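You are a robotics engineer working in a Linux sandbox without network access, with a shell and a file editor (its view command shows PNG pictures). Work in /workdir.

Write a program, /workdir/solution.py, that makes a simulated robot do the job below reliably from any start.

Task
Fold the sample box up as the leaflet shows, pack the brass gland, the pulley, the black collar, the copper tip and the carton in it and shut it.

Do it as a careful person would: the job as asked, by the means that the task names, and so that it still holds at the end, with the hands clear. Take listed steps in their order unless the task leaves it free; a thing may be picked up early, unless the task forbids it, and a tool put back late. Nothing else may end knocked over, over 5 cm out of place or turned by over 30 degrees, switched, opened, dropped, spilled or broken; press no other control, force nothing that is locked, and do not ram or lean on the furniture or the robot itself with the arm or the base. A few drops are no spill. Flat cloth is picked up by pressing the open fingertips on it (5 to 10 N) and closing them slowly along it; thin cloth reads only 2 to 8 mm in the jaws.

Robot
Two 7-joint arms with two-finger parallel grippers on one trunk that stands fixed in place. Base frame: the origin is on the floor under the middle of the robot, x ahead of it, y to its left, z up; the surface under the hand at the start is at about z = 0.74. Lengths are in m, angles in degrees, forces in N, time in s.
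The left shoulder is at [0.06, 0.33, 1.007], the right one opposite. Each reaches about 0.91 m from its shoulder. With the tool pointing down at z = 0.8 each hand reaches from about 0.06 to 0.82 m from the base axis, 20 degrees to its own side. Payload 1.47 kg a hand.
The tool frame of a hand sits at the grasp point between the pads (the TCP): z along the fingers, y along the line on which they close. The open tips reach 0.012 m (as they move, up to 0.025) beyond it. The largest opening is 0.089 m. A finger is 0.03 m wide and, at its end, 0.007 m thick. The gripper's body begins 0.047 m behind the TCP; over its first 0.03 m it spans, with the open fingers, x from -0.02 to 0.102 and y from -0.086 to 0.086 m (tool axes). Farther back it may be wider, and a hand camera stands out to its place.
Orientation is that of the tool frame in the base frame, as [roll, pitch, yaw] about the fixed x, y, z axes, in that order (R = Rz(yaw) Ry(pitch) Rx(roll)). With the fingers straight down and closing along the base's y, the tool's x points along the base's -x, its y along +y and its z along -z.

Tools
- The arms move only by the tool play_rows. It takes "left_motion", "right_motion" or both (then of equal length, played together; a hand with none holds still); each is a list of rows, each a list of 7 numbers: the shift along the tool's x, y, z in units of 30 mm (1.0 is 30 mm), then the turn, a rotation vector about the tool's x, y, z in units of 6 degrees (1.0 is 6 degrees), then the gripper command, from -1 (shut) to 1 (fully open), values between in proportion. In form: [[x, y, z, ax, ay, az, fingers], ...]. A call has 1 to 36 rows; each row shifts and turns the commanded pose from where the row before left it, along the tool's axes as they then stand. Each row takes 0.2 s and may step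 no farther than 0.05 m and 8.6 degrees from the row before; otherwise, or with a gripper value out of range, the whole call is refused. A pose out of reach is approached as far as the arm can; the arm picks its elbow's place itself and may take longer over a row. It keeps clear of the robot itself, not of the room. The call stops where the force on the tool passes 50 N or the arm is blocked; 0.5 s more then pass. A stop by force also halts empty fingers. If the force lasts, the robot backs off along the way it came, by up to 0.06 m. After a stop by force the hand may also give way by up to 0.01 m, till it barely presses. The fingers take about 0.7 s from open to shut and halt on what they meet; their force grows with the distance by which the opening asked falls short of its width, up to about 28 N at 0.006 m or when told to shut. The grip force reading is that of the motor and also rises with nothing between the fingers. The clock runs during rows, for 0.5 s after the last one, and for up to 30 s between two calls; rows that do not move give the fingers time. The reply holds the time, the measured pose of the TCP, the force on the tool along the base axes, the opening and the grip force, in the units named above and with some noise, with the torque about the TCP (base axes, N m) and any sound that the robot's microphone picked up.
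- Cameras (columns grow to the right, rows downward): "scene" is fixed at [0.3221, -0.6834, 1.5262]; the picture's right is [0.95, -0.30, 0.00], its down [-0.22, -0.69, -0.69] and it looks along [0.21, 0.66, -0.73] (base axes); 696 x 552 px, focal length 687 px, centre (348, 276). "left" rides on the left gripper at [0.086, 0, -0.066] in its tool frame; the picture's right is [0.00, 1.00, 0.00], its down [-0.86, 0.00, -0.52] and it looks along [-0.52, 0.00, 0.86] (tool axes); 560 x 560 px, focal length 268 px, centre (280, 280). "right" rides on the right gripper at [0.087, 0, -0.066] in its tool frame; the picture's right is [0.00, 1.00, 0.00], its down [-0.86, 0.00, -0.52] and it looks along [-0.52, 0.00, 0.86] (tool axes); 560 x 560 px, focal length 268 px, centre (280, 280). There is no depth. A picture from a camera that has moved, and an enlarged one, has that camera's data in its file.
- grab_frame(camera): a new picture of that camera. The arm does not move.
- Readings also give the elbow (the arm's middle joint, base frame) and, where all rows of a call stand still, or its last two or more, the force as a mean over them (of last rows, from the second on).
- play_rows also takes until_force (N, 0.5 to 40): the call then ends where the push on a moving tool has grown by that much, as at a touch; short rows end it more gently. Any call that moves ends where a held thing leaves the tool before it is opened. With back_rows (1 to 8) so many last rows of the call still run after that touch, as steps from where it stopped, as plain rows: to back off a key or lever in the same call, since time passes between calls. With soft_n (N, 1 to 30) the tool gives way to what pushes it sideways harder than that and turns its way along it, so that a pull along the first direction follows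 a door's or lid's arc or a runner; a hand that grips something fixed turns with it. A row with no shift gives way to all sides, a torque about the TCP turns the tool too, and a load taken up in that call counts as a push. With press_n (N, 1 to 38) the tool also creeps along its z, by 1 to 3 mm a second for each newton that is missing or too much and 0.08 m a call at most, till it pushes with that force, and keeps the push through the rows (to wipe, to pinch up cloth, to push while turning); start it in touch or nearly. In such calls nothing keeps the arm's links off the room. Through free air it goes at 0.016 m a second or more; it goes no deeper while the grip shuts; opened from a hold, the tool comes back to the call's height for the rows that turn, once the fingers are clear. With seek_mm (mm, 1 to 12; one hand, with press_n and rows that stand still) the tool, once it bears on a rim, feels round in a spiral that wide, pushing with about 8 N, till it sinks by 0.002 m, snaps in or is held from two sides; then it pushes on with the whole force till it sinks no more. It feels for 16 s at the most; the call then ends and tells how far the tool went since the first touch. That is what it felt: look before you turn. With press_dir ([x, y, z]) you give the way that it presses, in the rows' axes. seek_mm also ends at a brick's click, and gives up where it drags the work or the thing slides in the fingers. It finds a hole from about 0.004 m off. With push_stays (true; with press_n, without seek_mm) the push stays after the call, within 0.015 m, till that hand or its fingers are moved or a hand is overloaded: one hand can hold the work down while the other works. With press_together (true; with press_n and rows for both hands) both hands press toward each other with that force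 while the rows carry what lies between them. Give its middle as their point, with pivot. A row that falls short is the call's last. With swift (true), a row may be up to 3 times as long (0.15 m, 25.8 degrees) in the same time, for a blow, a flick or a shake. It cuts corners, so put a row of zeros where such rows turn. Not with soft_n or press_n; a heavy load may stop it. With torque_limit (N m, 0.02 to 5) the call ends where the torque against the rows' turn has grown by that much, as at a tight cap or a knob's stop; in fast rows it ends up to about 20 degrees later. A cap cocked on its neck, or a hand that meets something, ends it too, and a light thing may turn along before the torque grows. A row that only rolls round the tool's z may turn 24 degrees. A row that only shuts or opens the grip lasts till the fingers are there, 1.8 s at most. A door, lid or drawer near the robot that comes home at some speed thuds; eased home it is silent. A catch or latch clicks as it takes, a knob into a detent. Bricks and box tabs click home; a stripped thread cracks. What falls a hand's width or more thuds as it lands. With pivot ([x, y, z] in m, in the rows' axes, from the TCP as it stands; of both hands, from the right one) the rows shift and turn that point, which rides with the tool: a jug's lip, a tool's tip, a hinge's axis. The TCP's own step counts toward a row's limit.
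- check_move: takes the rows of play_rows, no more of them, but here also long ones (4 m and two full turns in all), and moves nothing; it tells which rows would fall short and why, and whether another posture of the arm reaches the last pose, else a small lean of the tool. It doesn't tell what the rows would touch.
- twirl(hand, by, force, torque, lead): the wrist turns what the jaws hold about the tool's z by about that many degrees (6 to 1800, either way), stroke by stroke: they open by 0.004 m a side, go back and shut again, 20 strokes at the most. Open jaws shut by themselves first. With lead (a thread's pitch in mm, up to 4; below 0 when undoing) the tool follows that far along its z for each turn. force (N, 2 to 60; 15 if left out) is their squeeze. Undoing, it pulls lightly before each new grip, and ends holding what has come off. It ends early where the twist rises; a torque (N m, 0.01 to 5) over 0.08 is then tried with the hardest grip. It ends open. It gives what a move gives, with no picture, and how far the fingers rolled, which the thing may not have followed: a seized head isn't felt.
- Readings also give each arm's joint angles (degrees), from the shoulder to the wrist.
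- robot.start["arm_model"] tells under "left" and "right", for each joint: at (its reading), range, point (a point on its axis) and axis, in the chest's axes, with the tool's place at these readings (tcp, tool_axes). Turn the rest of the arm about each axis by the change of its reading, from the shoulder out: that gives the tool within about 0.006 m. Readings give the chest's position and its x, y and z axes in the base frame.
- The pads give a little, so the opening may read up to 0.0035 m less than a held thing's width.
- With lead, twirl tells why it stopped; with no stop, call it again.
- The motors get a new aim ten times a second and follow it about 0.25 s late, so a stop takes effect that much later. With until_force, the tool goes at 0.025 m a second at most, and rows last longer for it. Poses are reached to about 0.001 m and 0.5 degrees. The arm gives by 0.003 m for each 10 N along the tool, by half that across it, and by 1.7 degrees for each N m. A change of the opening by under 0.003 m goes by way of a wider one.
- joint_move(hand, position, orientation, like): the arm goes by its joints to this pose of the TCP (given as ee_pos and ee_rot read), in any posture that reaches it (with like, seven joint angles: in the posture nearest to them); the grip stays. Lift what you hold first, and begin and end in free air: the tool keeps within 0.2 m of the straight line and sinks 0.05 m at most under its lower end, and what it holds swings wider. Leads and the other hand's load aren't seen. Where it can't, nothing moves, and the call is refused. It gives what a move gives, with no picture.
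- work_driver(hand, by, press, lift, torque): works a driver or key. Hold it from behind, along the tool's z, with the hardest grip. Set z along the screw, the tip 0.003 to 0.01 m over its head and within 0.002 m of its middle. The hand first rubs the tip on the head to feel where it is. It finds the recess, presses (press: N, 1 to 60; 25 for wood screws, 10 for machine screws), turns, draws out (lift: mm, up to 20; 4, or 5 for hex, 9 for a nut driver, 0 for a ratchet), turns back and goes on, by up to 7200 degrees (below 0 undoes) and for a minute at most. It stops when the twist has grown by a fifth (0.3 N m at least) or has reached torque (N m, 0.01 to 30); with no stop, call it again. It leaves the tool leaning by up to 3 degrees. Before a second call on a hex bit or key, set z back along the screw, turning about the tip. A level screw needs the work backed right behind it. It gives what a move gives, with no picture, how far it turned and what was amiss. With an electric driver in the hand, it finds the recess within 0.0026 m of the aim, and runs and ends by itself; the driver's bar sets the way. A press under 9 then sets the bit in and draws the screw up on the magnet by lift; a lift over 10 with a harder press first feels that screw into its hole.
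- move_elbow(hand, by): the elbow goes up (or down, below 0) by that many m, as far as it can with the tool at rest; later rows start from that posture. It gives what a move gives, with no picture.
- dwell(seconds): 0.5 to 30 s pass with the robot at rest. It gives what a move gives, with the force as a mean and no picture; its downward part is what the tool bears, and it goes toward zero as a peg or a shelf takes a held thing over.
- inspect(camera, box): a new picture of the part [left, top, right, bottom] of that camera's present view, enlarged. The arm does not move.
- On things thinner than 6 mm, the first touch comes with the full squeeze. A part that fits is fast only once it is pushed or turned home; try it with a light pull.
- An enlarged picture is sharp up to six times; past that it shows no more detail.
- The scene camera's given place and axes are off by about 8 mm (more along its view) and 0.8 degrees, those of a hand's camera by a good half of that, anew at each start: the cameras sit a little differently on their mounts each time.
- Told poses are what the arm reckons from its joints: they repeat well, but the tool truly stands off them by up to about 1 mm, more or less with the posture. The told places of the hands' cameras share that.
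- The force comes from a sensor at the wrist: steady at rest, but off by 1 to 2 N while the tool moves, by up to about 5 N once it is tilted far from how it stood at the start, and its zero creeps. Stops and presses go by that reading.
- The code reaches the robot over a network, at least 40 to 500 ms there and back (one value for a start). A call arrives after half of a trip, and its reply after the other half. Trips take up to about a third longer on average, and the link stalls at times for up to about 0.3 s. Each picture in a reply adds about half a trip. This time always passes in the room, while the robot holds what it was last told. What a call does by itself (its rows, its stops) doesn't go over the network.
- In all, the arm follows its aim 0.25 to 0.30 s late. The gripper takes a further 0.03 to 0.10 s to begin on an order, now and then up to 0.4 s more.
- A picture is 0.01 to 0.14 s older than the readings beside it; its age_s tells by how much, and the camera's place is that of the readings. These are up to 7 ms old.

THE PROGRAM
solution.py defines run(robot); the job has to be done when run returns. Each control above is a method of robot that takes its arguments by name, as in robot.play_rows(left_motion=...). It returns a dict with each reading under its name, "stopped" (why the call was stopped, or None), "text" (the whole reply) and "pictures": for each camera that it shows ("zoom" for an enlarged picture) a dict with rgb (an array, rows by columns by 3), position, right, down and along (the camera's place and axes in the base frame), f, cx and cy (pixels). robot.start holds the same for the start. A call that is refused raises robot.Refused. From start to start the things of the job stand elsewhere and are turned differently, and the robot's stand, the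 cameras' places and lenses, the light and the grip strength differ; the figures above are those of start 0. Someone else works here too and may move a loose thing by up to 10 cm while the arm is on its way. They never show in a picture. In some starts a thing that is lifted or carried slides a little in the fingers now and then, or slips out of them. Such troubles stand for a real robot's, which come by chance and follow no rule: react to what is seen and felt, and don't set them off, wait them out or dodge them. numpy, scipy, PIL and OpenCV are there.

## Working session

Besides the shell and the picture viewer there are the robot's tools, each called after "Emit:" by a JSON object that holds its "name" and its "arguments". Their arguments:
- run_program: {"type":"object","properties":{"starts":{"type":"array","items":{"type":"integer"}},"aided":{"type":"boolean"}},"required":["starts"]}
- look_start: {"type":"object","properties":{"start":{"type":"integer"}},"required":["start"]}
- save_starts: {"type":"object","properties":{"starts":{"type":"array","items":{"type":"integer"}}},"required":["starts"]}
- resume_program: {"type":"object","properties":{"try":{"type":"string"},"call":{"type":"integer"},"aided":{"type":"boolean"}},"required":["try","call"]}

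Start 0 reads:
time_s: 0.0
left_ee_pos: [0.4427, 0.4689, 1.0386]
left_ee_rot: [-179.9, 0.0, -180.0]
left_ft_force: [0.0, 0.0, 0.0]
left_torque: [0.0, 0.0, 0.0]
left_finger_gap: 0.0888
left_gripper_force: 0.1
left_joint angles: [-27.7, -14.0, 6.9, 119.6, 1.8, 74.3, 158.4]
left_elbow: [0.045, 0.3152, 1.304]
right_ee_pos: [0.3903, -0.0272, 1.0519]
right_ee_rot: [-180.0, -0.1, -179.8]
right_ft_force: [0.0, 0.0, 0.0]
right_torque: [0.0, 0.0, 0.0]
right_finger_gap: 0.0888
right_gripper_force: 0.1
right_joint angles: [39.0, -6.1, 3.3, 109.7, 0.4, 76.5, -137.9]
right_elbow: [0.074, -0.314, 1.304]
chest position: [0.0, -0.0, 1.0069]
chest axes: [[1.0, 0.0004, 0.0], [-0.0004, 1.0, 0.0], [0.0, 0.0, 1.0]]
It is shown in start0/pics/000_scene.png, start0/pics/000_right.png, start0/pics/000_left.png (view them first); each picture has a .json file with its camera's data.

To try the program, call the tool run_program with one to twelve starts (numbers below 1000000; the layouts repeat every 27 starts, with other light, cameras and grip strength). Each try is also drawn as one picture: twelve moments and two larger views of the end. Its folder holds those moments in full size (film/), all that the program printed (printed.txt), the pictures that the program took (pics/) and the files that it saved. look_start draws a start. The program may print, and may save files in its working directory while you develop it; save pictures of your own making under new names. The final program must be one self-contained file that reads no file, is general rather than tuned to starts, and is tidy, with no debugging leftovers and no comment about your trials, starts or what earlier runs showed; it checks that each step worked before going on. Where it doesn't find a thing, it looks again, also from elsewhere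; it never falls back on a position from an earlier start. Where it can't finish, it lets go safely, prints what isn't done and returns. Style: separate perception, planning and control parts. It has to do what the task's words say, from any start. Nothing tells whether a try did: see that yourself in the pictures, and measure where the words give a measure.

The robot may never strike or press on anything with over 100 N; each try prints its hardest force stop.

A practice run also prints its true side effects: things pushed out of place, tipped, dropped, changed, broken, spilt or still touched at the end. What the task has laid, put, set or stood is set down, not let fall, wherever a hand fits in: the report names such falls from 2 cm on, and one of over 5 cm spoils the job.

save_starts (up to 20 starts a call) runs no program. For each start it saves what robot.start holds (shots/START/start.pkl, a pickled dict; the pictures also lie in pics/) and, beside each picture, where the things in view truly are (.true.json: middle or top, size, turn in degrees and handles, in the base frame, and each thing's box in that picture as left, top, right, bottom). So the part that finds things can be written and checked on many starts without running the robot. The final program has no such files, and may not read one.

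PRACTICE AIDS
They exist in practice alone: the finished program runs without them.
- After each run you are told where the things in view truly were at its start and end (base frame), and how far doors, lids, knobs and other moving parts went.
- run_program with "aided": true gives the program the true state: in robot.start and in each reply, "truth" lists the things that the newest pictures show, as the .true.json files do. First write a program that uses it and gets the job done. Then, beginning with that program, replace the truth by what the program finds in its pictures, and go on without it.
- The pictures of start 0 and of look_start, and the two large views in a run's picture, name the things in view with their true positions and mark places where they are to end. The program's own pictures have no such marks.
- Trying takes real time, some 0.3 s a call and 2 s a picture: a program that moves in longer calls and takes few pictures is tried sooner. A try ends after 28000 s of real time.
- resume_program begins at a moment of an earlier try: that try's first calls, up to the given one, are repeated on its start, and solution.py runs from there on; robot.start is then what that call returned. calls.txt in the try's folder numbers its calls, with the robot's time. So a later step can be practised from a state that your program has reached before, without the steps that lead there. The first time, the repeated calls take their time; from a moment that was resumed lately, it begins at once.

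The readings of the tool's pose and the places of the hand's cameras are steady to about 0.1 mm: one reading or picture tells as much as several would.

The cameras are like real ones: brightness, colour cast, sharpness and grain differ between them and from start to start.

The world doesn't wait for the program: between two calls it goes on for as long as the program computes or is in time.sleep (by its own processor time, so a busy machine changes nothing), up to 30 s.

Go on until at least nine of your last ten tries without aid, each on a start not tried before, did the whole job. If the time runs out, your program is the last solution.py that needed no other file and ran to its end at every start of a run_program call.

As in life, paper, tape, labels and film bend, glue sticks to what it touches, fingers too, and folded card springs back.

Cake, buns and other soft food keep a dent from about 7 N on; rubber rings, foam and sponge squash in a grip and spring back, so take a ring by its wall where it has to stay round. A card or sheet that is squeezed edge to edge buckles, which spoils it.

```bash
cd /workdir; ls -laR . | head -50; for f in start0/pics/*.json; do echo $f; cat $f; echo; done; nproc; free -g; python3 -V
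```

```text
.:
total 16
drwxr-xr-x  4 agent agent 4096 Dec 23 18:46 .
drwxr-xr-x 22 root  root  4096 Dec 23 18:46 ..
drwxr-xr-x  2 agent agent 4096 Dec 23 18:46 pics
drwxr-xr-x  3 agent agent 4096 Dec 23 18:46 start0

./pics:
total 8
drwxr-xr-x 2 agent agent 4096 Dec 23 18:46 .
drwxr-xr-x 4 agent agent 4096 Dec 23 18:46 ..

./start0:
total 12
drwxr-xr-x 3 agent agent 4096 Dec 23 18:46 .
drwxr-xr-x 4 agent agent 4096 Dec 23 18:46 ..
drwxr-xr-x 2 agent agent 4096 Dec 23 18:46 pics

./start0/pics:
total 1224
drwxr-xr-x 2 agent agent   4096 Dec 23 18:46 .
drwxr-xr-x 3 agent agent   4096 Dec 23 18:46 ..
-rw-r--r-- 1 agent agent    197 Jan  1  1970 000_left.json
-rw-r--r-- 1 agent agent 315201 Jan  1  1970 000_left.png
-rw-r--r-- 1 agent agent    197 Jan  1  1970 000_right.json
-rw-r--r-- 1 agent agent 388352 Jan  1  1970 000_right.png
-rw-r--r-- 1 agent agent    197 Jan  1  1970 000_scene.json
-rw-r--r-- 1 agent agent 525463 Jan  1  1970 000_scene.png
start0/pics/000_left.json
{"position": [0.3558, 0.4699, 1.1044], "right": [-0.0005, 1.0, -0.0023], "down": [0.8555, 0.0017, 0.5178], "along": [0.5178, -0.0018, -0.8555], "f": 268.2, "cx": 280.0, "cy": 280.0, "age_s": 0.034}
start0/pics/000_right.json
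{"position": [0.3034, -0.0266, 1.1191], "right": [-0.0039, 1.0, -0.0003], "down": [0.8562, 0.0035, 0.5166], "along": [0.5166, 0.0017, -0.8562], "f": 268.2, "cx": 280.0, "cy": 280.0, "age_s": 0.019}
start0/pics/000_scene.json
{"position": [0.3221, -0.6834, 1.5262], "right": [0.9539, -0.3001, 0.0], "down": [-0.2179, -0.6926, -0.6877], "along": [0.2064, 0.656, -0.726], "f": 687.2, "cx": 348.0, "cy": 276.0, "age_s": 0.032}
2
               total        used        free      shared  buff/cache   available
Mem:               3           0           3           0           0           3
Swap:              0           0           0
Python 3.13.15
```

View /workdir/start0/pics/000_scene.png

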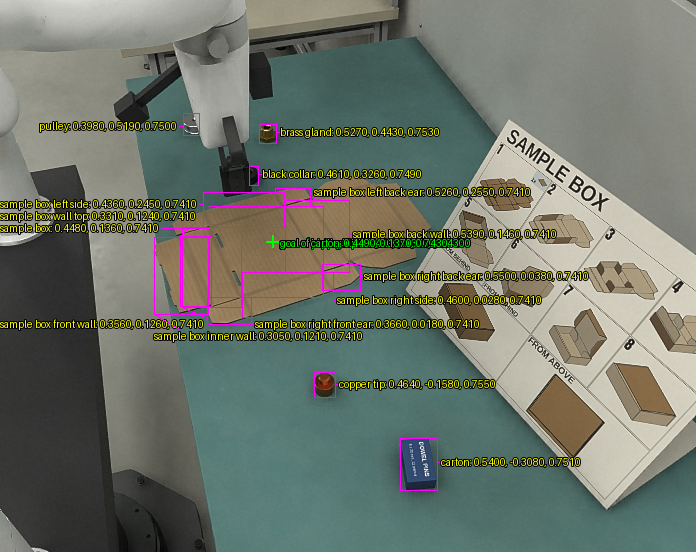

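View /workdir/start0/pics/000_right.png

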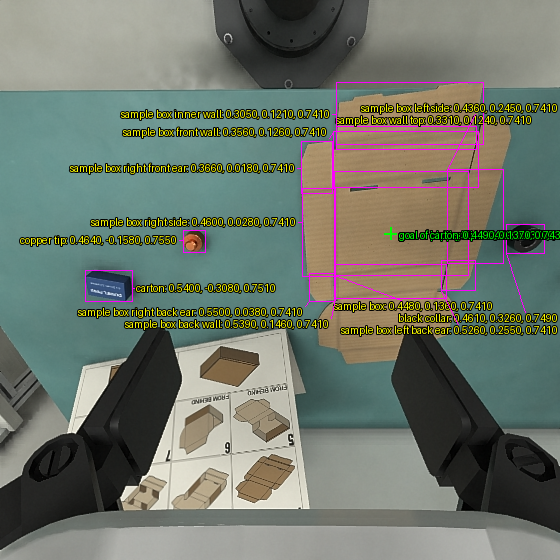

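View /workdir/start0/pics/000_left.png

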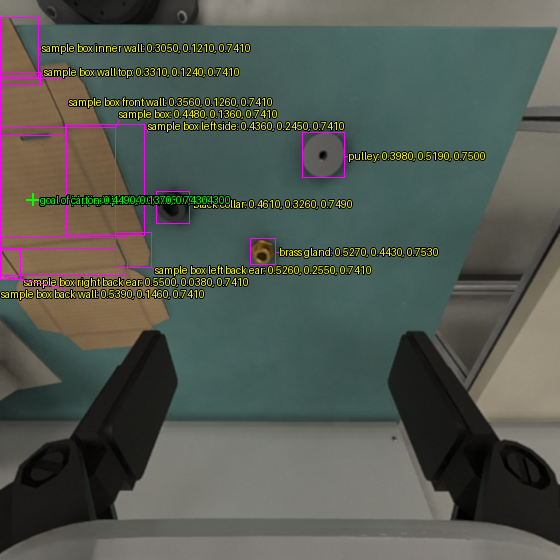

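Emit:
{"name": "save_starts", "arguments": {"starts": [0,1,2,3,4,5,6,7,8,9,10,11,12,13,14,15,16,17,18,19]}}

```text
shots/0: start.pkl, pics/000_scene.true.json, pics/000_right.true.json, pics/000_left.true.json
shots/1: start.pkl, pics/000_scene.true.json, pics/000_right.true.json, pics/000_left.true.json
shots/2: start.pkl, pics/000_scene.true.json, pics/000_right.true.json, pics/000_left.true.json
shots/3: start.pkl, pics/000_scene.true.json, pics/000_right.true.json, pics/000_left.true.json
shots/4: start.pkl, pics/000_scene.true.json, pics/000_right.true.json, pics/000_left.true.json
shots/5: start.pkl, pics/000_scene.true.json, pics/000_right.true.json, pics/000_left.true.json
shots/6: start.pkl, pics/000_scene.true.json, pics/000_right.true.json, pics/000_left.true.json
shots/7: start.pkl, pics/000_scene.true.json, pics/000_right.true.json, pics/000_left.true.json
shots/8: start.pkl, pics/000_scene.true.json, pics/000_right.true.json, pics/000_left.true.json
shots/9: start.pkl, pics/000_scene.true.json, pics/000_right.true.json, pics/000_left.true.json
shots/10: start.pkl, pics/000_scene.true.json, pics/000_right.true.json, pics/000_left.true.json
shots/11: start.pkl, pics/000_scene.true.json, pics/000_right.true.json, pics/000_left.true.json
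shots/12: start.pkl, pics/000_scene.true.json, pics/000_right.true.json, pics/000_left.true.json
shots/13: start.pkl, pics/000_scene.true.json, pics/000_right.true.json, pics/000_left.true.json
shots/14: start.pkl, pics/000_scene.true.json, pics/000_right.true.json, pics/000_left.true.json
shots/15: start.pkl, pics/000_scene.true.json, pics/000_right.true.json, pics/000_left.true.json
shots/16: start.pkl, pics/000_scene.true.json, pics/000_right.true.json, pics/000_left.true.json
shots/17: start.pkl, pics/000_scene.true.json, pics/000_right.true.json, pics/000_left.true.json
shots/18: start.pkl, pics/000_scene.true.json, pics/000_right.true.json, pics/000_left.true.json
shots/19: start.pkl, pics/000_scene.true.json, pics/000_right.true.json, pics/000_left.true.json
```

```bash
cd /workdir; cat > solution.py <<'E'
import pickle
from PIL import Image
def run(robot):
    s=robot.start
    print({k:(v if k not in('pictures',) else None) for k,v in s.items()})
    for i,b in enumerate([[425,110,696,520],[440,130,580,270],[520,170,660,310],[570,230,696,380],[425,230,565,370],[500,270,640,410],[510,340,696,500],[140,170,440,340]]):
        r=robot.inspect(camera='scene',box=b)
        Image.fromarray(r['pictures']['zoom']['rgb']).save(f'z{i}.png')
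    print(r['text'])
    for i,b in enumerate([[60,320,320,520],[290,70,520,370]]):
        r=robot.inspect(camera='right',box=b)
        Image.fromarray(r['pictures']['zoom']['rgb']).save(f'zr{i}.png')
    print(r['text'])
    print(dir(robot))
E
```

```text
(no output)
```

Emit:
{"name": "run_program", "arguments": {"starts": [0], "aided": true}}

```text
start 0: the program ran to its end; ended at 6 s after 10 calls; force stops 0; side effects: none; picture: runs/002_start0/film.png
truly, at the start (base frame, m): sample box middle [0.448, 0.136, 0.741], turned -84.0 degrees; brass gland middle [0.527, 0.443, 0.753], turned -139.0 degrees; sample box inside top [0.449, 0.137, 0.743], turned -84.0 degrees; pulley middle [0.398, 0.519, 0.75], turned -86.0 degrees; black collar middle [0.461, 0.326, 0.749], turned 138.0 degrees; copper tip middle [0.464, -0.158, 0.755], turned -115.0 degrees; carton middle [0.54, -0.308, 0.751], turned -103.0 degrees; sample box right front ear middle [0.366, 0.018, 0.741], turned to -0.0 degrees (shut 90.0, open 0.0); sample box right side middle [0.46, 0.028, 0.741], turned to 0.0 degrees (shut 90.0, open 0.0); sample box front wall middle [0.356, 0.126, 0.741], turned to -0.0 degrees (shut 90.0, open 0.0); sample box wall top middle [0.331, 0.124, 0.741], turned to -0.0 degrees (shut 90.0, open 0.0); sample box inner wall middle [0.305, 0.121, 0.741], turned to -0.0 degrees (shut 90.0, open 0.0); sample box right back ear middle [0.55, 0.038, 0.741], turned to 0.0 degrees (shut 90.0, open 0.0); sample box left side middle [0.436, 0.245, 0.741], turned to 0.0 degrees (shut 90.0, open 0.0); sample box left back ear middle [0.526, 0.255, 0.741], turned to 0.0 degrees (shut 90.0, open 0.0); sample box back wall middle [0.539, 0.146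, 0.741], turned to -0.0 degrees (shut 90.0, open 0.0)
truly, at the end (base frame, m): sample box middle [0.448, 0.136, 0.741], turned -84.0 degrees; brass gland middle [0.527, 0.443, 0.753], turned -139.0 degrees; sample box inside top [0.449, 0.137, 0.743], turned -84.0 degrees; pulley middle [0.398, 0.519, 0.75], turned -86.0 degrees; black collar middle [0.461, 0.326, 0.749], turned 138.0 degrees; copper tip middle [0.464, -0.158, 0.755], turned -115.0 degrees; carton middle [0.54, -0.308, 0.751], turned -103.0 degrees; sample box right front ear middle [0.366, 0.018, 0.741], turned to -0.0 degrees (shut 90.0, open 0.0); sample box right side middle [0.46, 0.028, 0.741], turned to 0.0 degrees (shut 90.0, open 0.0); sample box front wall middle [0.356, 0.126, 0.741], turned to -0.0 degrees (shut 90.0, open 0.0); sample box wall top middle [0.331, 0.124, 0.741], turned to -0.0 degrees (shut 90.0, open 0.0); sample box inner wall middle [0.305, 0.121, 0.741], turned to -0.0 degrees (shut 90.0, open 0.0); sample box right back ear middle [0.55, 0.038, 0.741], turned to 0.0 degrees (shut 90.0, open 0.0); sample box left side middle [0.436, 0.245, 0.741], turned to 0.0 degrees (shut 90.0, open 0.0); sample box left back ear middle [0.526, 0.255, 0.741], turned to 0.0 degrees (shut 90.0, open 0.0); sample box back wall middle [0.539, 0.146, 0.741], turned to -0.0 degrees (shut 90.0, open 0.0)
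truly, parts that move: sample box right front ear turns from 90 (shut) to 0 (open) degrees: -0 at the start, -0 to -0 on the way, -0 at the end; sample box right side turns from 90 (shut) to 0 (open) degrees: 0 at the start, 0 to 0 on the way, 0 at the end; sample box front wall turns from 90 (shut) to 0 (open) degrees: -0 at the start, -0 to -0 on the way, -0 at the end; sample box wall top turns from 90 (shut) to 0 (open) degrees: -0 at the start, -0 to -0 on the way, -0 at the end; sample box inner wall turns from 90 (shut) to 0 (open) degrees: -0 at the start, -0 to -0 on the way, -0 at the end; sample box right back ear turns from 90 (shut) to 0 (open) degrees: 0 at the start, 0 to 0 on the way, 0 at the end; sample box left side turns from 90 (shut) to 0 (open) degrees: 0 at the start, 0 to 0 on the way, 0 at the end; sample box left back ear turns from 90 (shut) to 0 (open) degrees: 0 at the start, 0 to 0 on the way, 0 at the end
0, 'shut_open': [90.0, 0.0]}, {'name': 'sample box left back ear', 'centre': [0.526, 0.255, 0.741], 'handles': [[0.546, 0.248, 0.741]], 'moves': 'turns', 'axis': [0.11, -0.99, 0.0], 'pivot': [0.501, 0.253, 0.741], 'now': 0.0, 'shut_open': [90.0, 0.0]}, {'name': 'sample box back wall', 'centre': [0.539, 0.146, 0.741], 'moves': 'turns', 'axis': [0.11, -0.99, 0.0], 'pivot': [0.516, 0.144, 0.741], 'now': -0.0, 'shut_open': [90.0, 0.0]}], 'pictures': None, 'arm_model': {'left': {'at': [-27.68, -13.96, 6.86, 119.64, 1.83, 74.28, 158.43], 'range': [[-175.0, 175.0], [-116.0, 118.0], [-175.0, 175.0], [-3.0, 181.0], [-175.0, 175.0], [-95.0, 178.0], [-175.0, 175.0]], 'point': [[0.06, 0.33, 0.0], [0.06, 0.33, 0.0], [-0.0026, 0.2972, 0.2843], [0.0451, 0.3151, 0.2969], [0.3723, 0.4414, 0.2784], [0.3723, 0.4414, 0.2784], [0.443, 0.4691, 0.1813]], 'axis':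 [[0.0, 0.0, -1.0], [-0.4645, 0.8856, 0.0], [0.2136, 0.1121, -0.9705], [-0.3586, 0.9331, 0.0288], [-0.8955, -0.3525, 0.2717], [-0.3668, 0.9303, -0.002], [0.0, 0.0021, 1.0]], 'slides': [False, False, False, False, False, False, False], 'tcp': [0.443, 0.4688, 0.0316], 'tool_axes': [[-1.0, 0.0009, 0.0], [0.0009, 1.0, -0.0021], [0.0, -0.0021, -1.0]]}, 'right': {'at': [39.0, -6.13, 3.3, 109.71, 0.41, 76.47, -137.95], 'range': [[-175.0, 175.0], [-116.0, 118.0], [-175.0, 175.0], [-3.0, 181.0], [-175.0, 175.0], [-95.0, 178.0], [-175.0, 175.0]], 'point': [[0.06, -0.33, 0.0], [0.06, -0.33, 0.0], [0.0357, -0.3497, 0.2913], [0.0743, -0.3145, 0.2969], [0.3341, -0.0783, 0.2917], [0.3341, -0.0783, 0.2917], [0.3903, -0.0273, 0.1946]], 'axis': [[0.0, 0.0, 1.0], [-0.6293, 0.7771, 0.0], [-0.0829, -0.0672, 0.9943], [-0.6728, 0.7398, -0.0061], [0.72, 0.6529, -0.2351], [-0.6716, 0.7409, 0.0009], [-0.0014, -0.0001, -1.0]], 'slides': [False, False, False, False, False, False, False], 'tcp': [0.39, -0.0273, 0.0448], 'tool_axes': [[-1.0, -0.0024, 0.0014], [-0.0024, 1.0, -0.0001], [-0.0014, -0.0001, -1.0]]}}}
2.32 times; it has an f, cx and cy of its own
1.87 times; it has an f, cx and cy of its own
['Refused', '__class__', '__delattr__', '__dict__', '__dir__', '__doc__', '__eq__', '__firstlineno__', '__format__', '__ge__', '__getattr__', '__getattribute__', '__getstate__', '__gt__', '__hash__', '__init__', '__init_subclass__', '__le__', '__lt__', '__module__', '__ne__', '__new__', '__reduce__', '__reduce_ex__', '__repr__', '__setattr__', '__sizeof__', '__static_attributes__', '__str__', '__subclasshook__', '__weakref__', '_answer', '_n', 'start']
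```

```bash
cd /workdir; ls -R runs | head -60; cat runs/002_start0/calls.txt; cat shots/0/pics/000_scene.true.json; echo; cat shots/0/pics/000_right.true.json; echo; head -c 3000 runs/002_start0/printed.txt
```

```text
runs:
002_start0

runs/002_start0:
calls.txt
film
film.png
pics
printed.txt
solution.py
z0.png
z1.png
z2.png
z3.png
z4.png
z5.png
z6.png
z7.png
zr0.png
zr1.png

runs/002_start0/film:
00_0s.png
01_0s.png
02_0s.png
03_6s.png
04_6s.png
05_6s.png
06_6s.png
07_6s.png
08_6s.png
09_6s.png
10_6s.png
11_6s.png

runs/002_start0/pics:
000_left.json
000_left.png
000_right.json
000_right.png
000_scene.json
000_scene.png
001_zoom.json
001_zoom.png
002_zoom.json
002_zoom.png
003_zoom.json
003_zoom.png
004_zoom.json
004_zoom.png
005_zoom.json
005_zoom.png
006_zoom.json
006_zoom.png
007_zoom.json
007_zoom.png
008_zoom.json
008_zoom.png
009_zoom.json
009_zoom.png
1 0.1 s inspect
2 0.8 s inspect
3 1.3 s inspect
4 1.9 s inspect
5 2.5 s inspect
6 3.1 s inspect
7 3.7 s inspect
8 4.3 s inspect
9 5.0 s inspect
10 5.5 s inspect
{"time_s": 0.0, "things": [{"name": "sample box", "centre": [0.448, 0.136, 0.741], "size": [0.173, 0.138, 0.003], "yaw": -84.0, "tilt": 0, "foot_top_z": [0.74, 0.743], "box": [209, 206, 323, 297]}, {"name": "brass gland", "centre": [0.527, 0.443, 0.753], "size": [0.037, 0.032, 0.026], "yaw": -139.0, "tilt": 0, "foot_top_z": [0.74, 0.766], "box": [259, 124, 276, 143]}, {"name": "sample box inside", "top": [0.449, 0.137, 0.743], "size": [0.146, 0.101], "yaw": -84.0}, {"name": "pulley", "centre": [0.398, 0.519, 0.75], "size": [0.048, 0.048, 0.02], "yaw": -86.0, "tilt": 0, "foot_top_z": [0.74, 0.76], "box": [183, 113, 199, 135]}, {"name": "black collar", "centre": [0.461, 0.326, 0.749], "size": [0.038, 0.038, 0.018], "yaw": 138.0, "tilt": 0, "foot_top_z": [0.74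, 0.758], "box": [249, 166, 258, 185]}, {"name": "copper tip", "centre": [0.464, -0.158, 0.755], "size": [0.028, 0.028, 0.03], "yaw": -115.0, "tilt": 0, "foot_top_z": [0.74, 0.77], "box": [314, 372, 335, 397]}, {"name": "carton", "centre": [0.54, -0.308, 0.751], "size": [0.058, 0.036, 0.022], "yaw": -103.0, "tilt": 0, "foot_top_z": [0.74, 0.762], "box": [400, 438, 437, 490]}, {"name": "sample box right front ear", "centre": [0.366, 0.018, 0.741], "handles": [[0.343, 0.02, 0.741]], "moves": "turns", "axis": [-0.11, 0.99, 0.0], "pivot": [0.394, 0.02, 0.741], "now": -0.0, "shut_open": [90.0, 0.0], "box": [207, 297, 251, 324]}, {"name": "sample box right side", "centre": [0.46, 0.028, 0.741], "moves": "turns", "axis": [-0.99, -0.11, 0.0], "pivot": [0.457, 0.05, 0.741], "now": 0.0, "shut_open": [90.0, 0.0], "box": [242, 272, 333, 317]}, {"name": "sample box front wall", "centre": [0.356, 0.126, 0.741], "moves": "turns", "axis": [-0.11, 0.99, 0.0], "pivot": [0.379, 0.129, 0.741], "now": -0.0, "shut_open": [90.0, 0.0], "box": [182, 227, 241, 307]}, {"name": "sample box wall top", "centre": [0.331, 0.124, 0.741], "moves": "turns", "axis": [-0.11, 0.99, 0.0], "pivot": [0.334, 0.124, 0.741], "now": -0.0, "shut_open": [90.0, 0.0], "box": [180, 236, 211, 306]}, {"name": "sample box inner wall", "centre": [0.305, 0.121, 0.741], "handles": [[0.291, 0.119, 0.741]], "moves": "turns", "axis": [-0.11, 0.99, 0.0], "pivot": [0.328, 0.123, 0.741], "now": -0.0, "shut_open": [90.0, 0.0], "box": [154, 237, 208, 314]}, {"name": "sample box right back ear", "centre": [0.55, 0.038, 0.741], "handles": [[0.569, 0.044, 0.741]], "moves": "turns", "axis": [0.11, -0.99, 0.0], "pivot": [0.525, 0.034, 0.741], "now": 0.0, "shut_open": [90.0, 0.0], "box": [322, 264, 360, 290]}, {"name": "sample box left side",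 "centre": [0.436, 0.245, 0.741], "moves": "turns", "axis": [0.99, 0.11, 0.0], "pivot": [0.438, 0.222, 0.741], "now": 0.0, "shut_open": [90.0, 0.0], "box": [203, 192, 284, 227]}, {"name": "sample box left back ear", "centre": [0.526, 0.255, 0.741], "handles": [[0.546, 0.248, 0.741]], "moves": "turns", "axis": [0.11, -0.99, 0.0], "pivot": [0.501, 0.253, 0.741], "now": 0.0, "shut_open": [90.0, 0.0], "box": [275, 188, 310, 206]}, {"name": "sample box back wall", "centre": [0.539, 0.146, 0.741], "moves": "turns", "axis": [0.11, -0.99, 0.0], "pivot": [0.516, 0.144, 0.741], "now": -0.0, "shut_open": [90.0, 0.0], "box": [285, 200, 349, 272]}]}
{"time_s": 0.0, "things": [{"name": "sample box", "centre": [0.448, 0.136, 0.741], "size": [0.173, 0.138, 0.003], "yaw": -84.0, "tilt": 0, "foot_top_z": [0.74, 0.743], "box": [334, 171, 468, 275]}, {"name": "brass gland", "centre": [0.527, 0.443, 0.753], "size": [0.037, 0.032, 0.026], "yaw": -139.0, "tilt": 0, "foot_top_z": [0.74, 0.766]}, {"name": "sample box inside", "top": [0.449, 0.137, 0.743], "size": [0.146, 0.101], "yaw": -84.0}, {"name": "pulley", "centre": [0.398, 0.519, 0.75], "size": [0.048, 0.048, 0.02], "yaw": -86.0, "tilt": 0, "foot_top_z": [0.74, 0.76]}, {"name": "black collar", "centre": [0.461, 0.326, 0.749], "size": [0.038, 0.038, 0.018], "yaw": 138.0, "tilt": 0, "foot_top_z": [0.74, 0.758], "box": [506, 224, 544, 253]}, {"name": "copper tip", "centre": [0.464, -0.158, 0.755], "size": [0.028, 0.028, 0.03], "yaw": -115.0, "tilt": 0, "foot_top_z": [0.74, 0.77], "box": [183, 230, 205, 252]}, {"name": "carton", "centre": [0.54, -0.308, 0.751], "size": [0.058, 0.036, 0.022], "yaw": -103.0, "tilt": 0, "foot_top_z": [0.74, 0.762], "box": [85, 270, 132, 301]}, {"name": "sample box right front ear", "centre": [0.366, 0.018, 0.741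], "handles": [[0.343, 0.02, 0.741]], "moves": "turns", "axis": [-0.11, 0.99, 0.0], "pivot": [0.394, 0.02, 0.741], "now": -0.0, "shut_open": [90.0, 0.0], "box": [301, 141, 332, 193]}, {"name": "sample box right side", "centre": [0.46, 0.028, 0.741], "moves": "turns", "axis": [-0.99, -0.11, 0.0], "pivot": [0.457, 0.05, 0.741], "now": 0.0, "shut_open": [90.0, 0.0], "box": [302, 188, 335, 276]}, {"name": "sample box front wall", "centre": [0.356, 0.126, 0.741], "moves": "turns", "axis": [-0.11, 0.99, 0.0], "pivot": [0.379, 0.129, 0.741], "now": -0.0, "shut_open": [90.0, 0.0], "box": [333, 131, 478, 187]}, {"name": "sample box wall top", "centre": [0.331, 0.124, 0.741], "moves": "turns", "axis": [-0.11, 0.99, 0.0], "pivot": [0.334, 0.124, 0.741], "now": -0.0, "shut_open": [90.0, 0.0], "box": [336, 126, 476, 149]}, {"name": "sample box inner wall", "centre": [0.305, 0.121, 0.741], "handles": [[0.291, 0.119, 0.741]], "moves": "turns", "axis": [-0.11, 0.99, 0.0], "pivot": [0.328, 0.123, 0.741], "now": -0.0, "shut_open": [90.0, 0.0], "box": [336, 82, 483, 144]}, {"name": "sample box right back ear", "centre": [0.55, 0.038, 0.741], "handles": [[0.569, 0.044, 0.741]], "moves": "turns", "axis": [0.11, -0.99, 0.0], "pivot": [0.525, 0.034, 0.741], "now": 0.0, "shut_open": [90.0, 0.0], "box": [309, 273, 334, 301]}, {"name": "sample box left side", "centre": [0.436, 0.245, 0.741], "moves": "turns", "axis": [0.99, 0.11, 0.0], "pivot": [0.438, 0.222, 0.741], "now": 0.0, "shut_open": [90.0, 0.0], "box": [447, 169, 503, 263]}, {"name": "sample box left back ear", "centre": [0.526, 0.255, 0.741], "handles": [[0.546, 0.248, 0.741]], "moves": "turns", "axis": [0.11, -0.99, 0.0], "pivot": [0.501, 0.253, 0.741], "now": 0.0, "shut_open": [90.0, 0.0], "box": [441, 260, 475, 290]}, {"name": "sample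 box back wall", "centre": [0.539, 0.146, 0.741], "moves": "turns", "axis": [0.11, -0.99, 0.0], "pivot": [0.516, 0.144, 0.741], "now": -0.0, "shut_open": [90.0, 0.0], "box": [335, 264, 446, 298]}]}
{'stopped': None, 'text': 'time_s: 0.0\nleft_ee_pos: [0.4427, 0.4689, 1.0386]\nleft_ee_rot: [-179.9, 0.0, -180.0]\nleft_ft_force: [0.0, 0.0, 0.0]\nleft_torque: [0.0, 0.0, 0.0]\nleft_finger_gap: 0.0888\nleft_gripper_force: 0.1\nleft_joint angles: [-27.7, -14.0, 6.9, 119.6, 1.8, 74.3, 158.4]\nleft_elbow: [0.045, 0.3152, 1.304]\nright_ee_pos: [0.3903, -0.0272, 1.0519]\nright_ee_rot: [-180.0, -0.1, -179.8]\nright_ft_force: [0.0, 0.0, 0.0]\nright_torque: [0.0, 0.0, 0.0]\nright_finger_gap: 0.0888\nright_gripper_force: 0.1\nright_joint angles: [39.0, -6.1, 3.3, 109.7, 0.4, 76.5, -137.9]\nright_elbow: [0.074, -0.314, 1.304]\nchest position: [0.0, -0.0, 1.0069]\nchest axes: [[1.0, 0.0004, 0.0], [-0.0004, 1.0, 0.0], [0.0, 0.0, 1.0]]', 'time_s': 0.0, 'left_ee_pos': [0.4427, 0.4689, 1.0386], 'left_ee_rot': [-179.9, 0.0, -180.0], 'left_ft_force': [0.0, 0.0, 0.0], 'left_torque': [0.0, 0.0, 0.0], 'left_finger_gap': 0.0888, 'left_gripper_force': 0.1, 'left_joint angles': [-27.7, -14.0, 6.9, 119.6, 1.8, 74.3, 158.4], 'left_elbow': [0.045, 0.3152, 1.304], 'right_ee_pos': [0.3903, -0.0272, 1.0519], 'right_ee_rot': [-180.0, -0.1, -179.8], 'right_ft_force': [0.0, 0.0, 0.0], 'right_torque': [0.0, 0.0, 0.0], 'right_finger_gap': 0.0888, 'right_gripper_force': 0.1, 'right_joint angles': [39.0, -6.1, 3.3, 109.7, 0.4, 76.5, -137.9], 'right_elbow': [0.074, -0.314, 1.304], 'chest position': [0.0, -0.0, 1.0069], 'chest axes': [[1.0, 0.0004, 0.0], [-0.0004, 1.0, 0.0], [0.0, 0.0, 1.0]], 'truth': [{'name': 'sample box', 'centre': [0.448, 0.136, 0.741], 'size': [0.173, 0.138, 0.003], 'yaw': -84.0, 'tilt': 0, 'foot_top_z':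 [0.74, 0.743]}, {'name': 'brass gland', 'centre': [0.527, 0.443, 0.753], 'size': [0.037, 0.032, 0.026], 'yaw': -139.0, 'tilt': 0, 'foot_top_z': [0.74, 0.766]}, {'name': 'sample box inside', 'top': [0.449, 0.137, 0.743], 'size': [0.146, 0.101], 'yaw': -84.0}, {'name': 'pulley', 'centre': [0.398, 0.519, 0.75], 'size': [0.048, 0.048, 0.02], 'yaw': -86.0, 'tilt': 0, 'foot_top_z': [0.74, 0.76]}, {'name': 'black collar', 'centre': [0.461, 0.326, 0.749], 'size': [0.038, 0.038, 0.018], 'yaw': 138.0, 'tilt': 0, 'foot_top_z': [0.74, 0.758]}, {'name': 'copper tip', 'centre': [0.464, -0.158, 0.755], 'size': [0.028, 0.028, 0.03], 'yaw': -115.0, 'tilt': 0, 'foot_top_z': [0.74, 0.77]}, {'name': 'carton', 'centre': [0.54, -0.308, 0.751], 'size': [0.058, 0.036, 0.022], 'yaw': -103.0, 'tilt': 0, 'foot_top_z': [0.74, 0.762]}, {'name': 'sample box right front ear', 'centre': [0.366, 0.018, 0.741], 'handles': [[0.343, 0.02, 0.741]], 'moves': 'turns', 'axis': [-0.11, 0.99, 0.0], 'pivot': [0.394, 0.02, 0.741], 'now': -0.0, 'shut_open': [90.0, 0.0]}, {'name': 'sample box right side', 'centre': [0.46, 0.028, 0.741], 'moves': 'turns', 'axis': [-0.99, -0.11, 0.0], 'pivot': [0.457, 0.05, 0.741], 'now': 0.0, 'shut_open': [90.0, 0.0]}, {'name': 'sample box front wall', 'centre': [0.356, 0.126, 0.741], 'moves': 'turns', 'axis': [-0.11, 0.99, 0.0], 'pivot': [0.379, 0.129, 0.741], 'now': -0.0, 
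```

View /workdir/runs/002_start0/film.png

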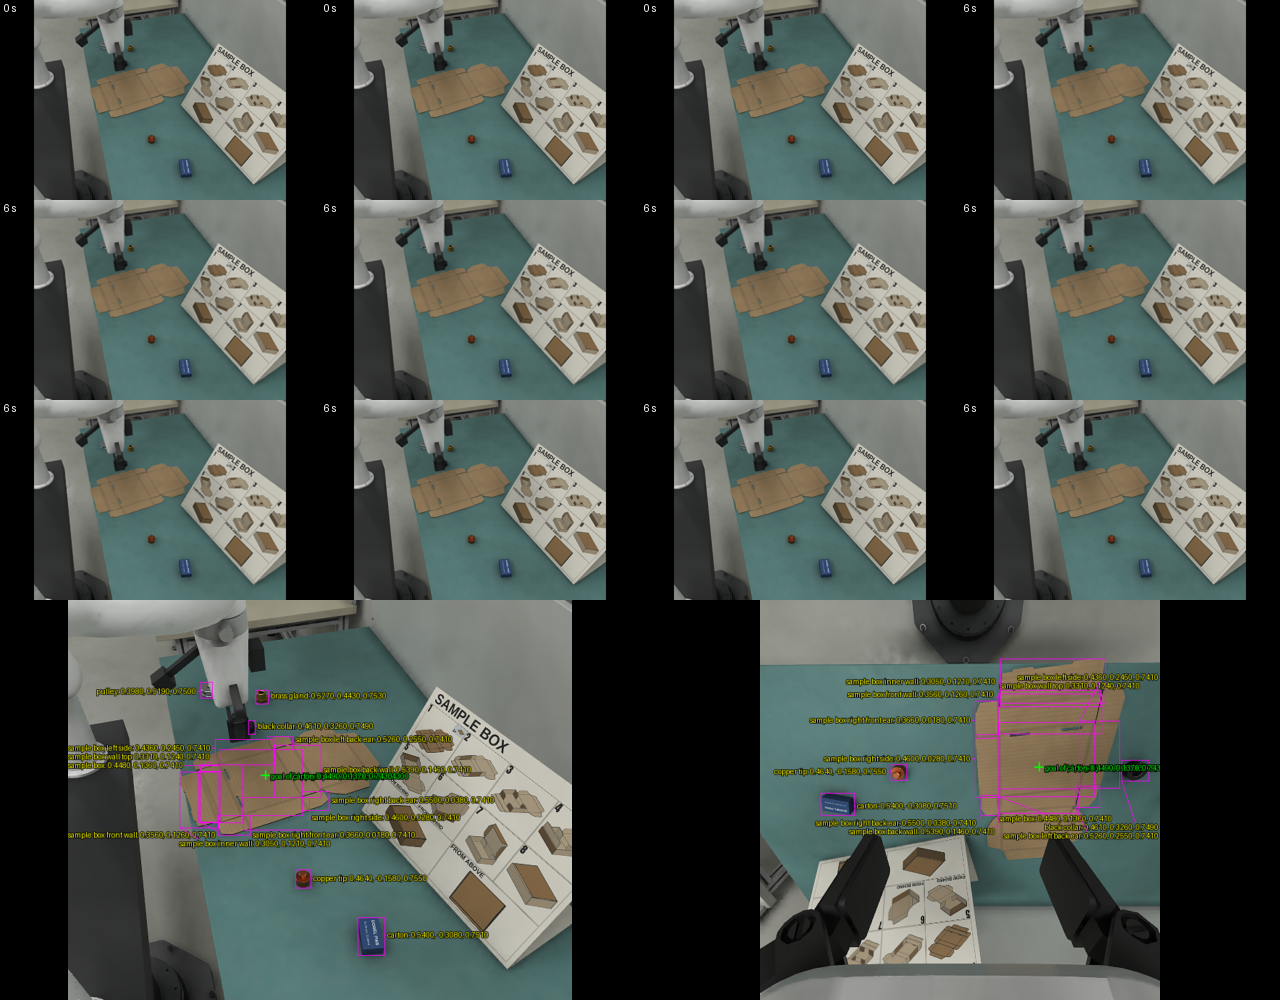

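View /workdir/runs/002_start0/z0.png

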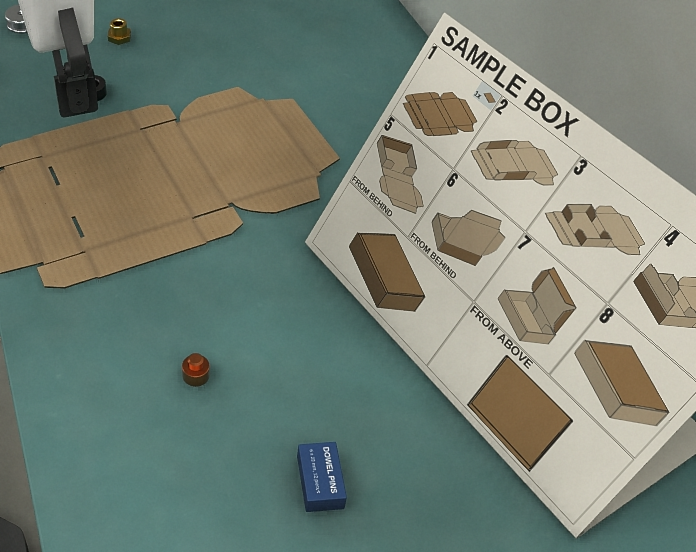

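View /workdir/runs/002_start0/z7.png

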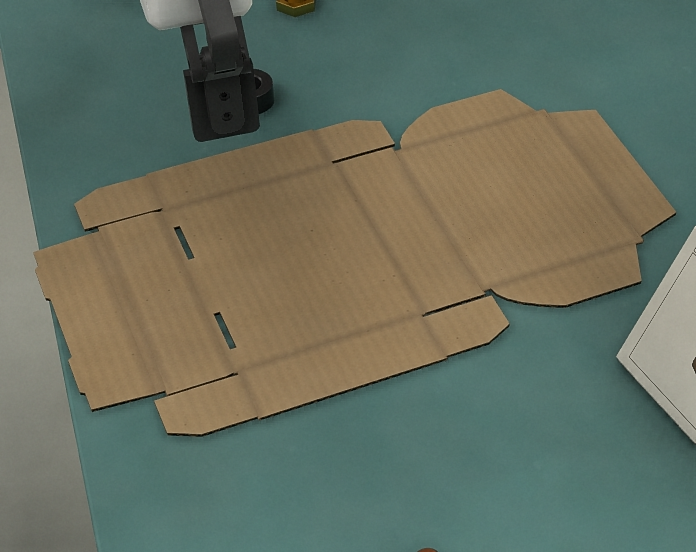

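View /workdir/runs/002_start0/zr1.png

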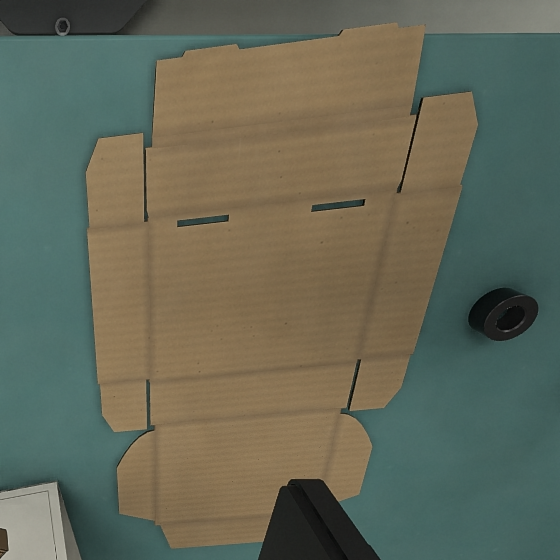

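```bash
cd /workdir; cat > /tmp/m.py <<'E'
from PIL import Image
import sys
out=sys.argv[1]; n=int(sys.argv[2]); sc=float(sys.argv[3])
ims=[Image.open(f).convert('RGB') for f in sys.argv[4:]]
ims=[i.resize((int(i.width*sc),int(i.height*sc)),Image.LANCZOS) for i in ims]
w=max(i.width for i in ims);h=max(i.height for i in ims)
M=Image.new('RGB',(w*n,h*((len(ims)+n-1)//n)))
for k,i in enumerate(ims): M.paste(i,(w*(k%n),h*(k//n)))
M.save(out)
E
mkdir -p tools; cp /tmp/m.py tools/m.py
python3 tools/m.py /tmp/a.png 3 0.9 runs/002_start0/z{1,2,3,4,5,6}.png; python3 tools/m.py /tmp/b.png 5 0.5 shots/{0..19}/pics/000_scene.png
```

```text
(no output)
```

View /tmp/a.png

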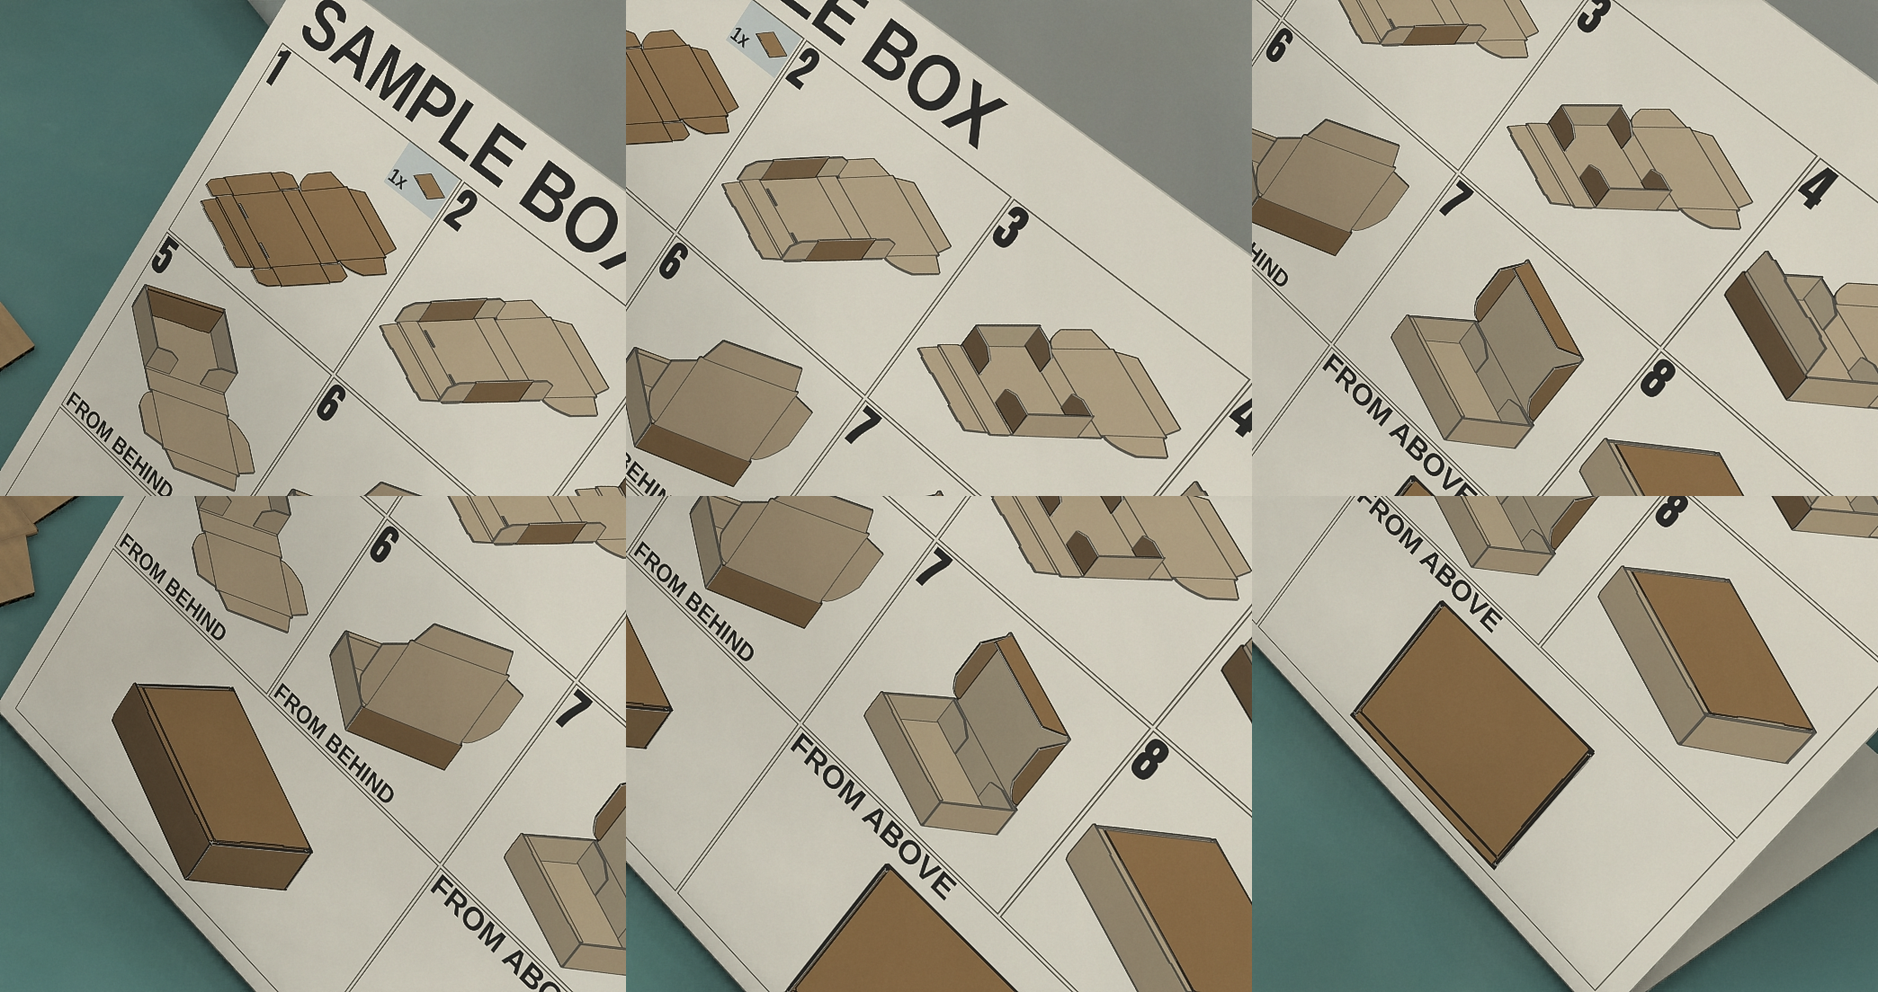

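View /tmp/b.png

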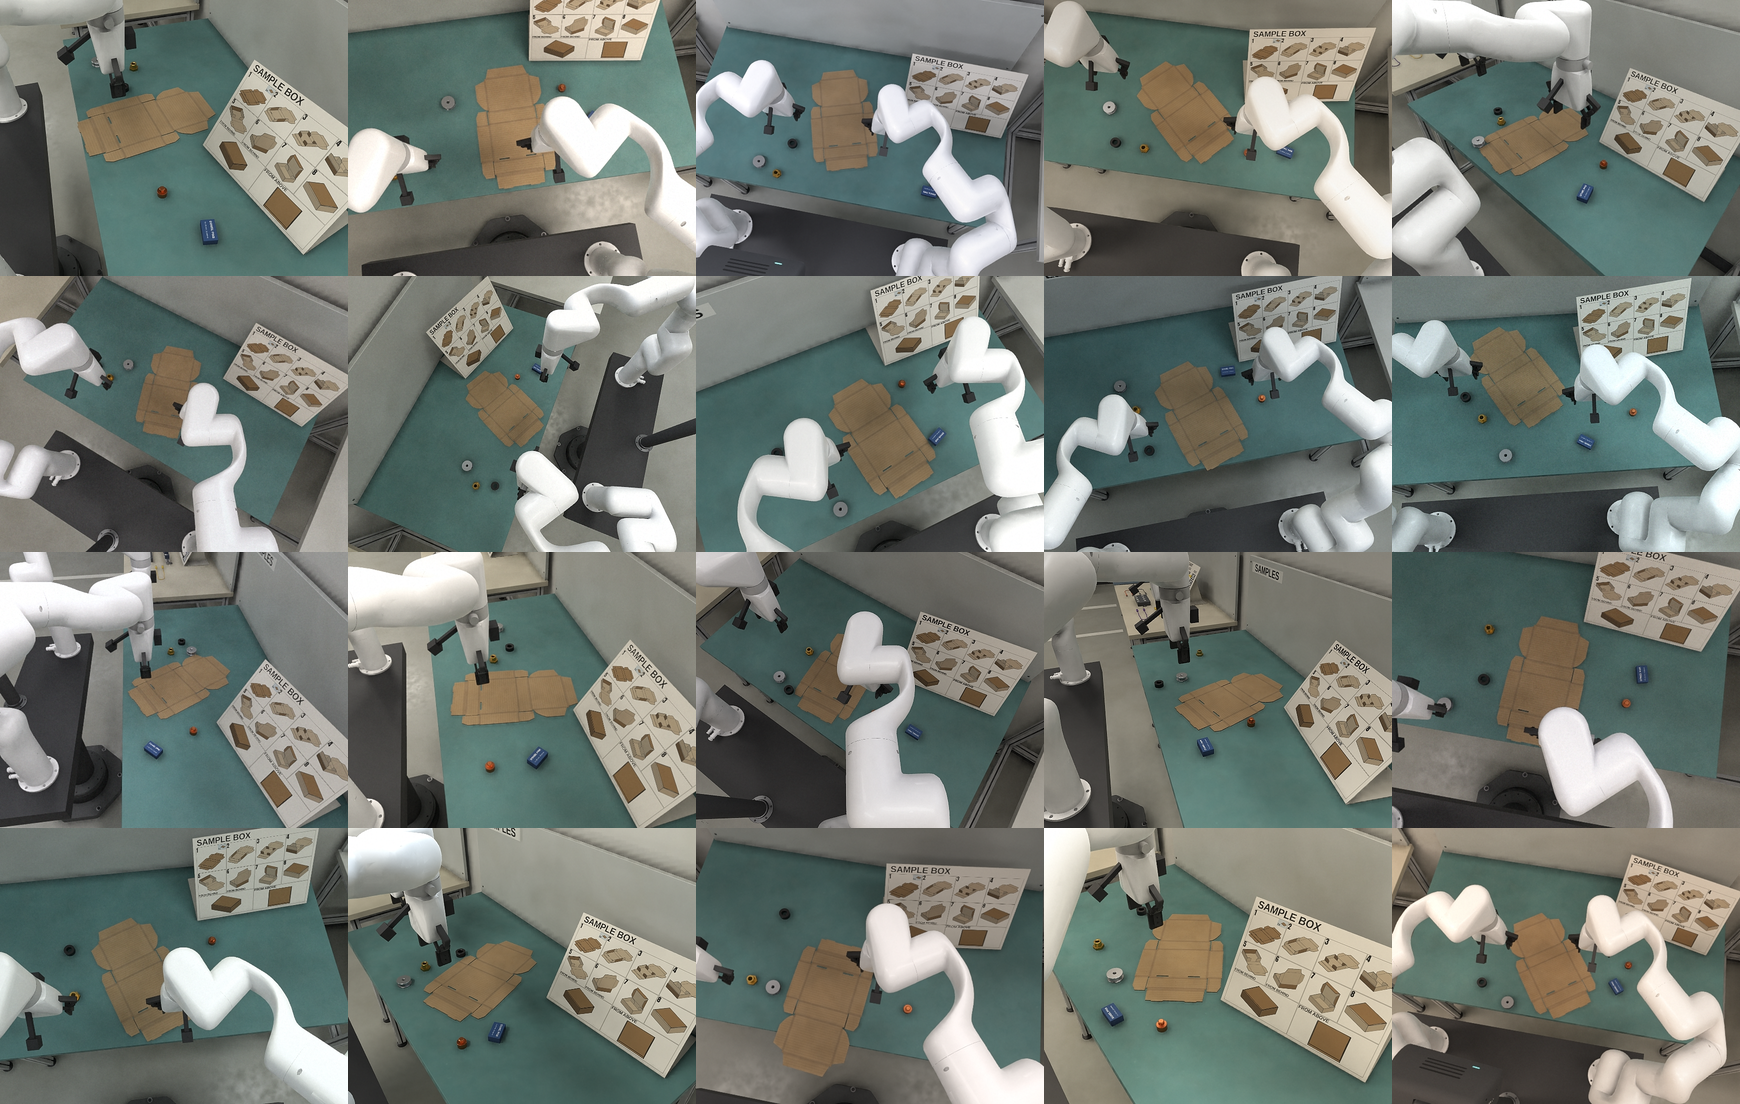

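Emit:
{"name": "save_starts", "arguments": {"starts": [27,28,29,30,31,32,33,34,35,36,37,38,39,40,41,42,43,44,45,46]}}

```text
shots/27: start.pkl, pics/000_scene.true.json, pics/000_right.true.json, pics/000_left.true.json
shots/28: start.pkl, pics/000_scene.true.json, pics/000_right.true.json, pics/000_left.true.json
shots/29: start.pkl, pics/000_scene.true.json, pics/000_right.true.json, pics/000_left.true.json
shots/30: start.pkl, pics/000_scene.true.json, pics/000_right.true.json, pics/000_left.true.json
shots/31: start.pkl, pics/000_scene.true.json, pics/000_right.true.json, pics/000_left.true.json
shots/32: start.pkl, pics/000_scene.true.json, pics/000_right.true.json, pics/000_left.true.json
shots/33: start.pkl, pics/000_scene.true.json, pics/000_right.true.json, pics/000_left.true.json
shots/34: start.pkl, pics/000_scene.true.json, pics/000_right.true.json, pics/000_left.true.json
shots/35: start.pkl, pics/000_scene.true.json, pics/000_right.true.json, pics/000_left.true.json
shots/36: start.pkl, pics/000_scene.true.json, pics/000_right.true.json, pics/000_left.true.json
shots/37: start.pkl, pics/000_scene.true.json, pics/000_right.true.json, pics/000_left.true.json
shots/38: start.pkl, pics/000_scene.true.json, pics/000_right.true.json, pics/000_left.true.json
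shots/39: start.pkl, pics/000_scene.true.json, pics/000_right.true.json, pics/000_left.true.json
shots/40: start.pkl, pics/000_scene.true.json, pics/000_right.true.json, pics/000_left.true.json
shots/41: start.pkl, pics/000_scene.true.json, pics/000_right.true.json, pics/000_left.true.json
shots/42: start.pkl, pics/000_scene.true.json, pics/000_right.true.json, pics/000_left.true.json
shots/43: start.pkl, pics/000_scene.true.json, pics/000_right.true.json, pics/000_left.true.json
shots/44: start.pkl, pics/000_scene.true.json, pics/000_right.true.json, pics/000_left.true.json
shots/45: start.pkl, pics/000_scene.true.json, pics/000_right.true.json, pics/000_left.true.json
shots/46: start.pkl, pics/000_scene.true.json, pics/000_right.true.json, pics/000_left.true.json
```

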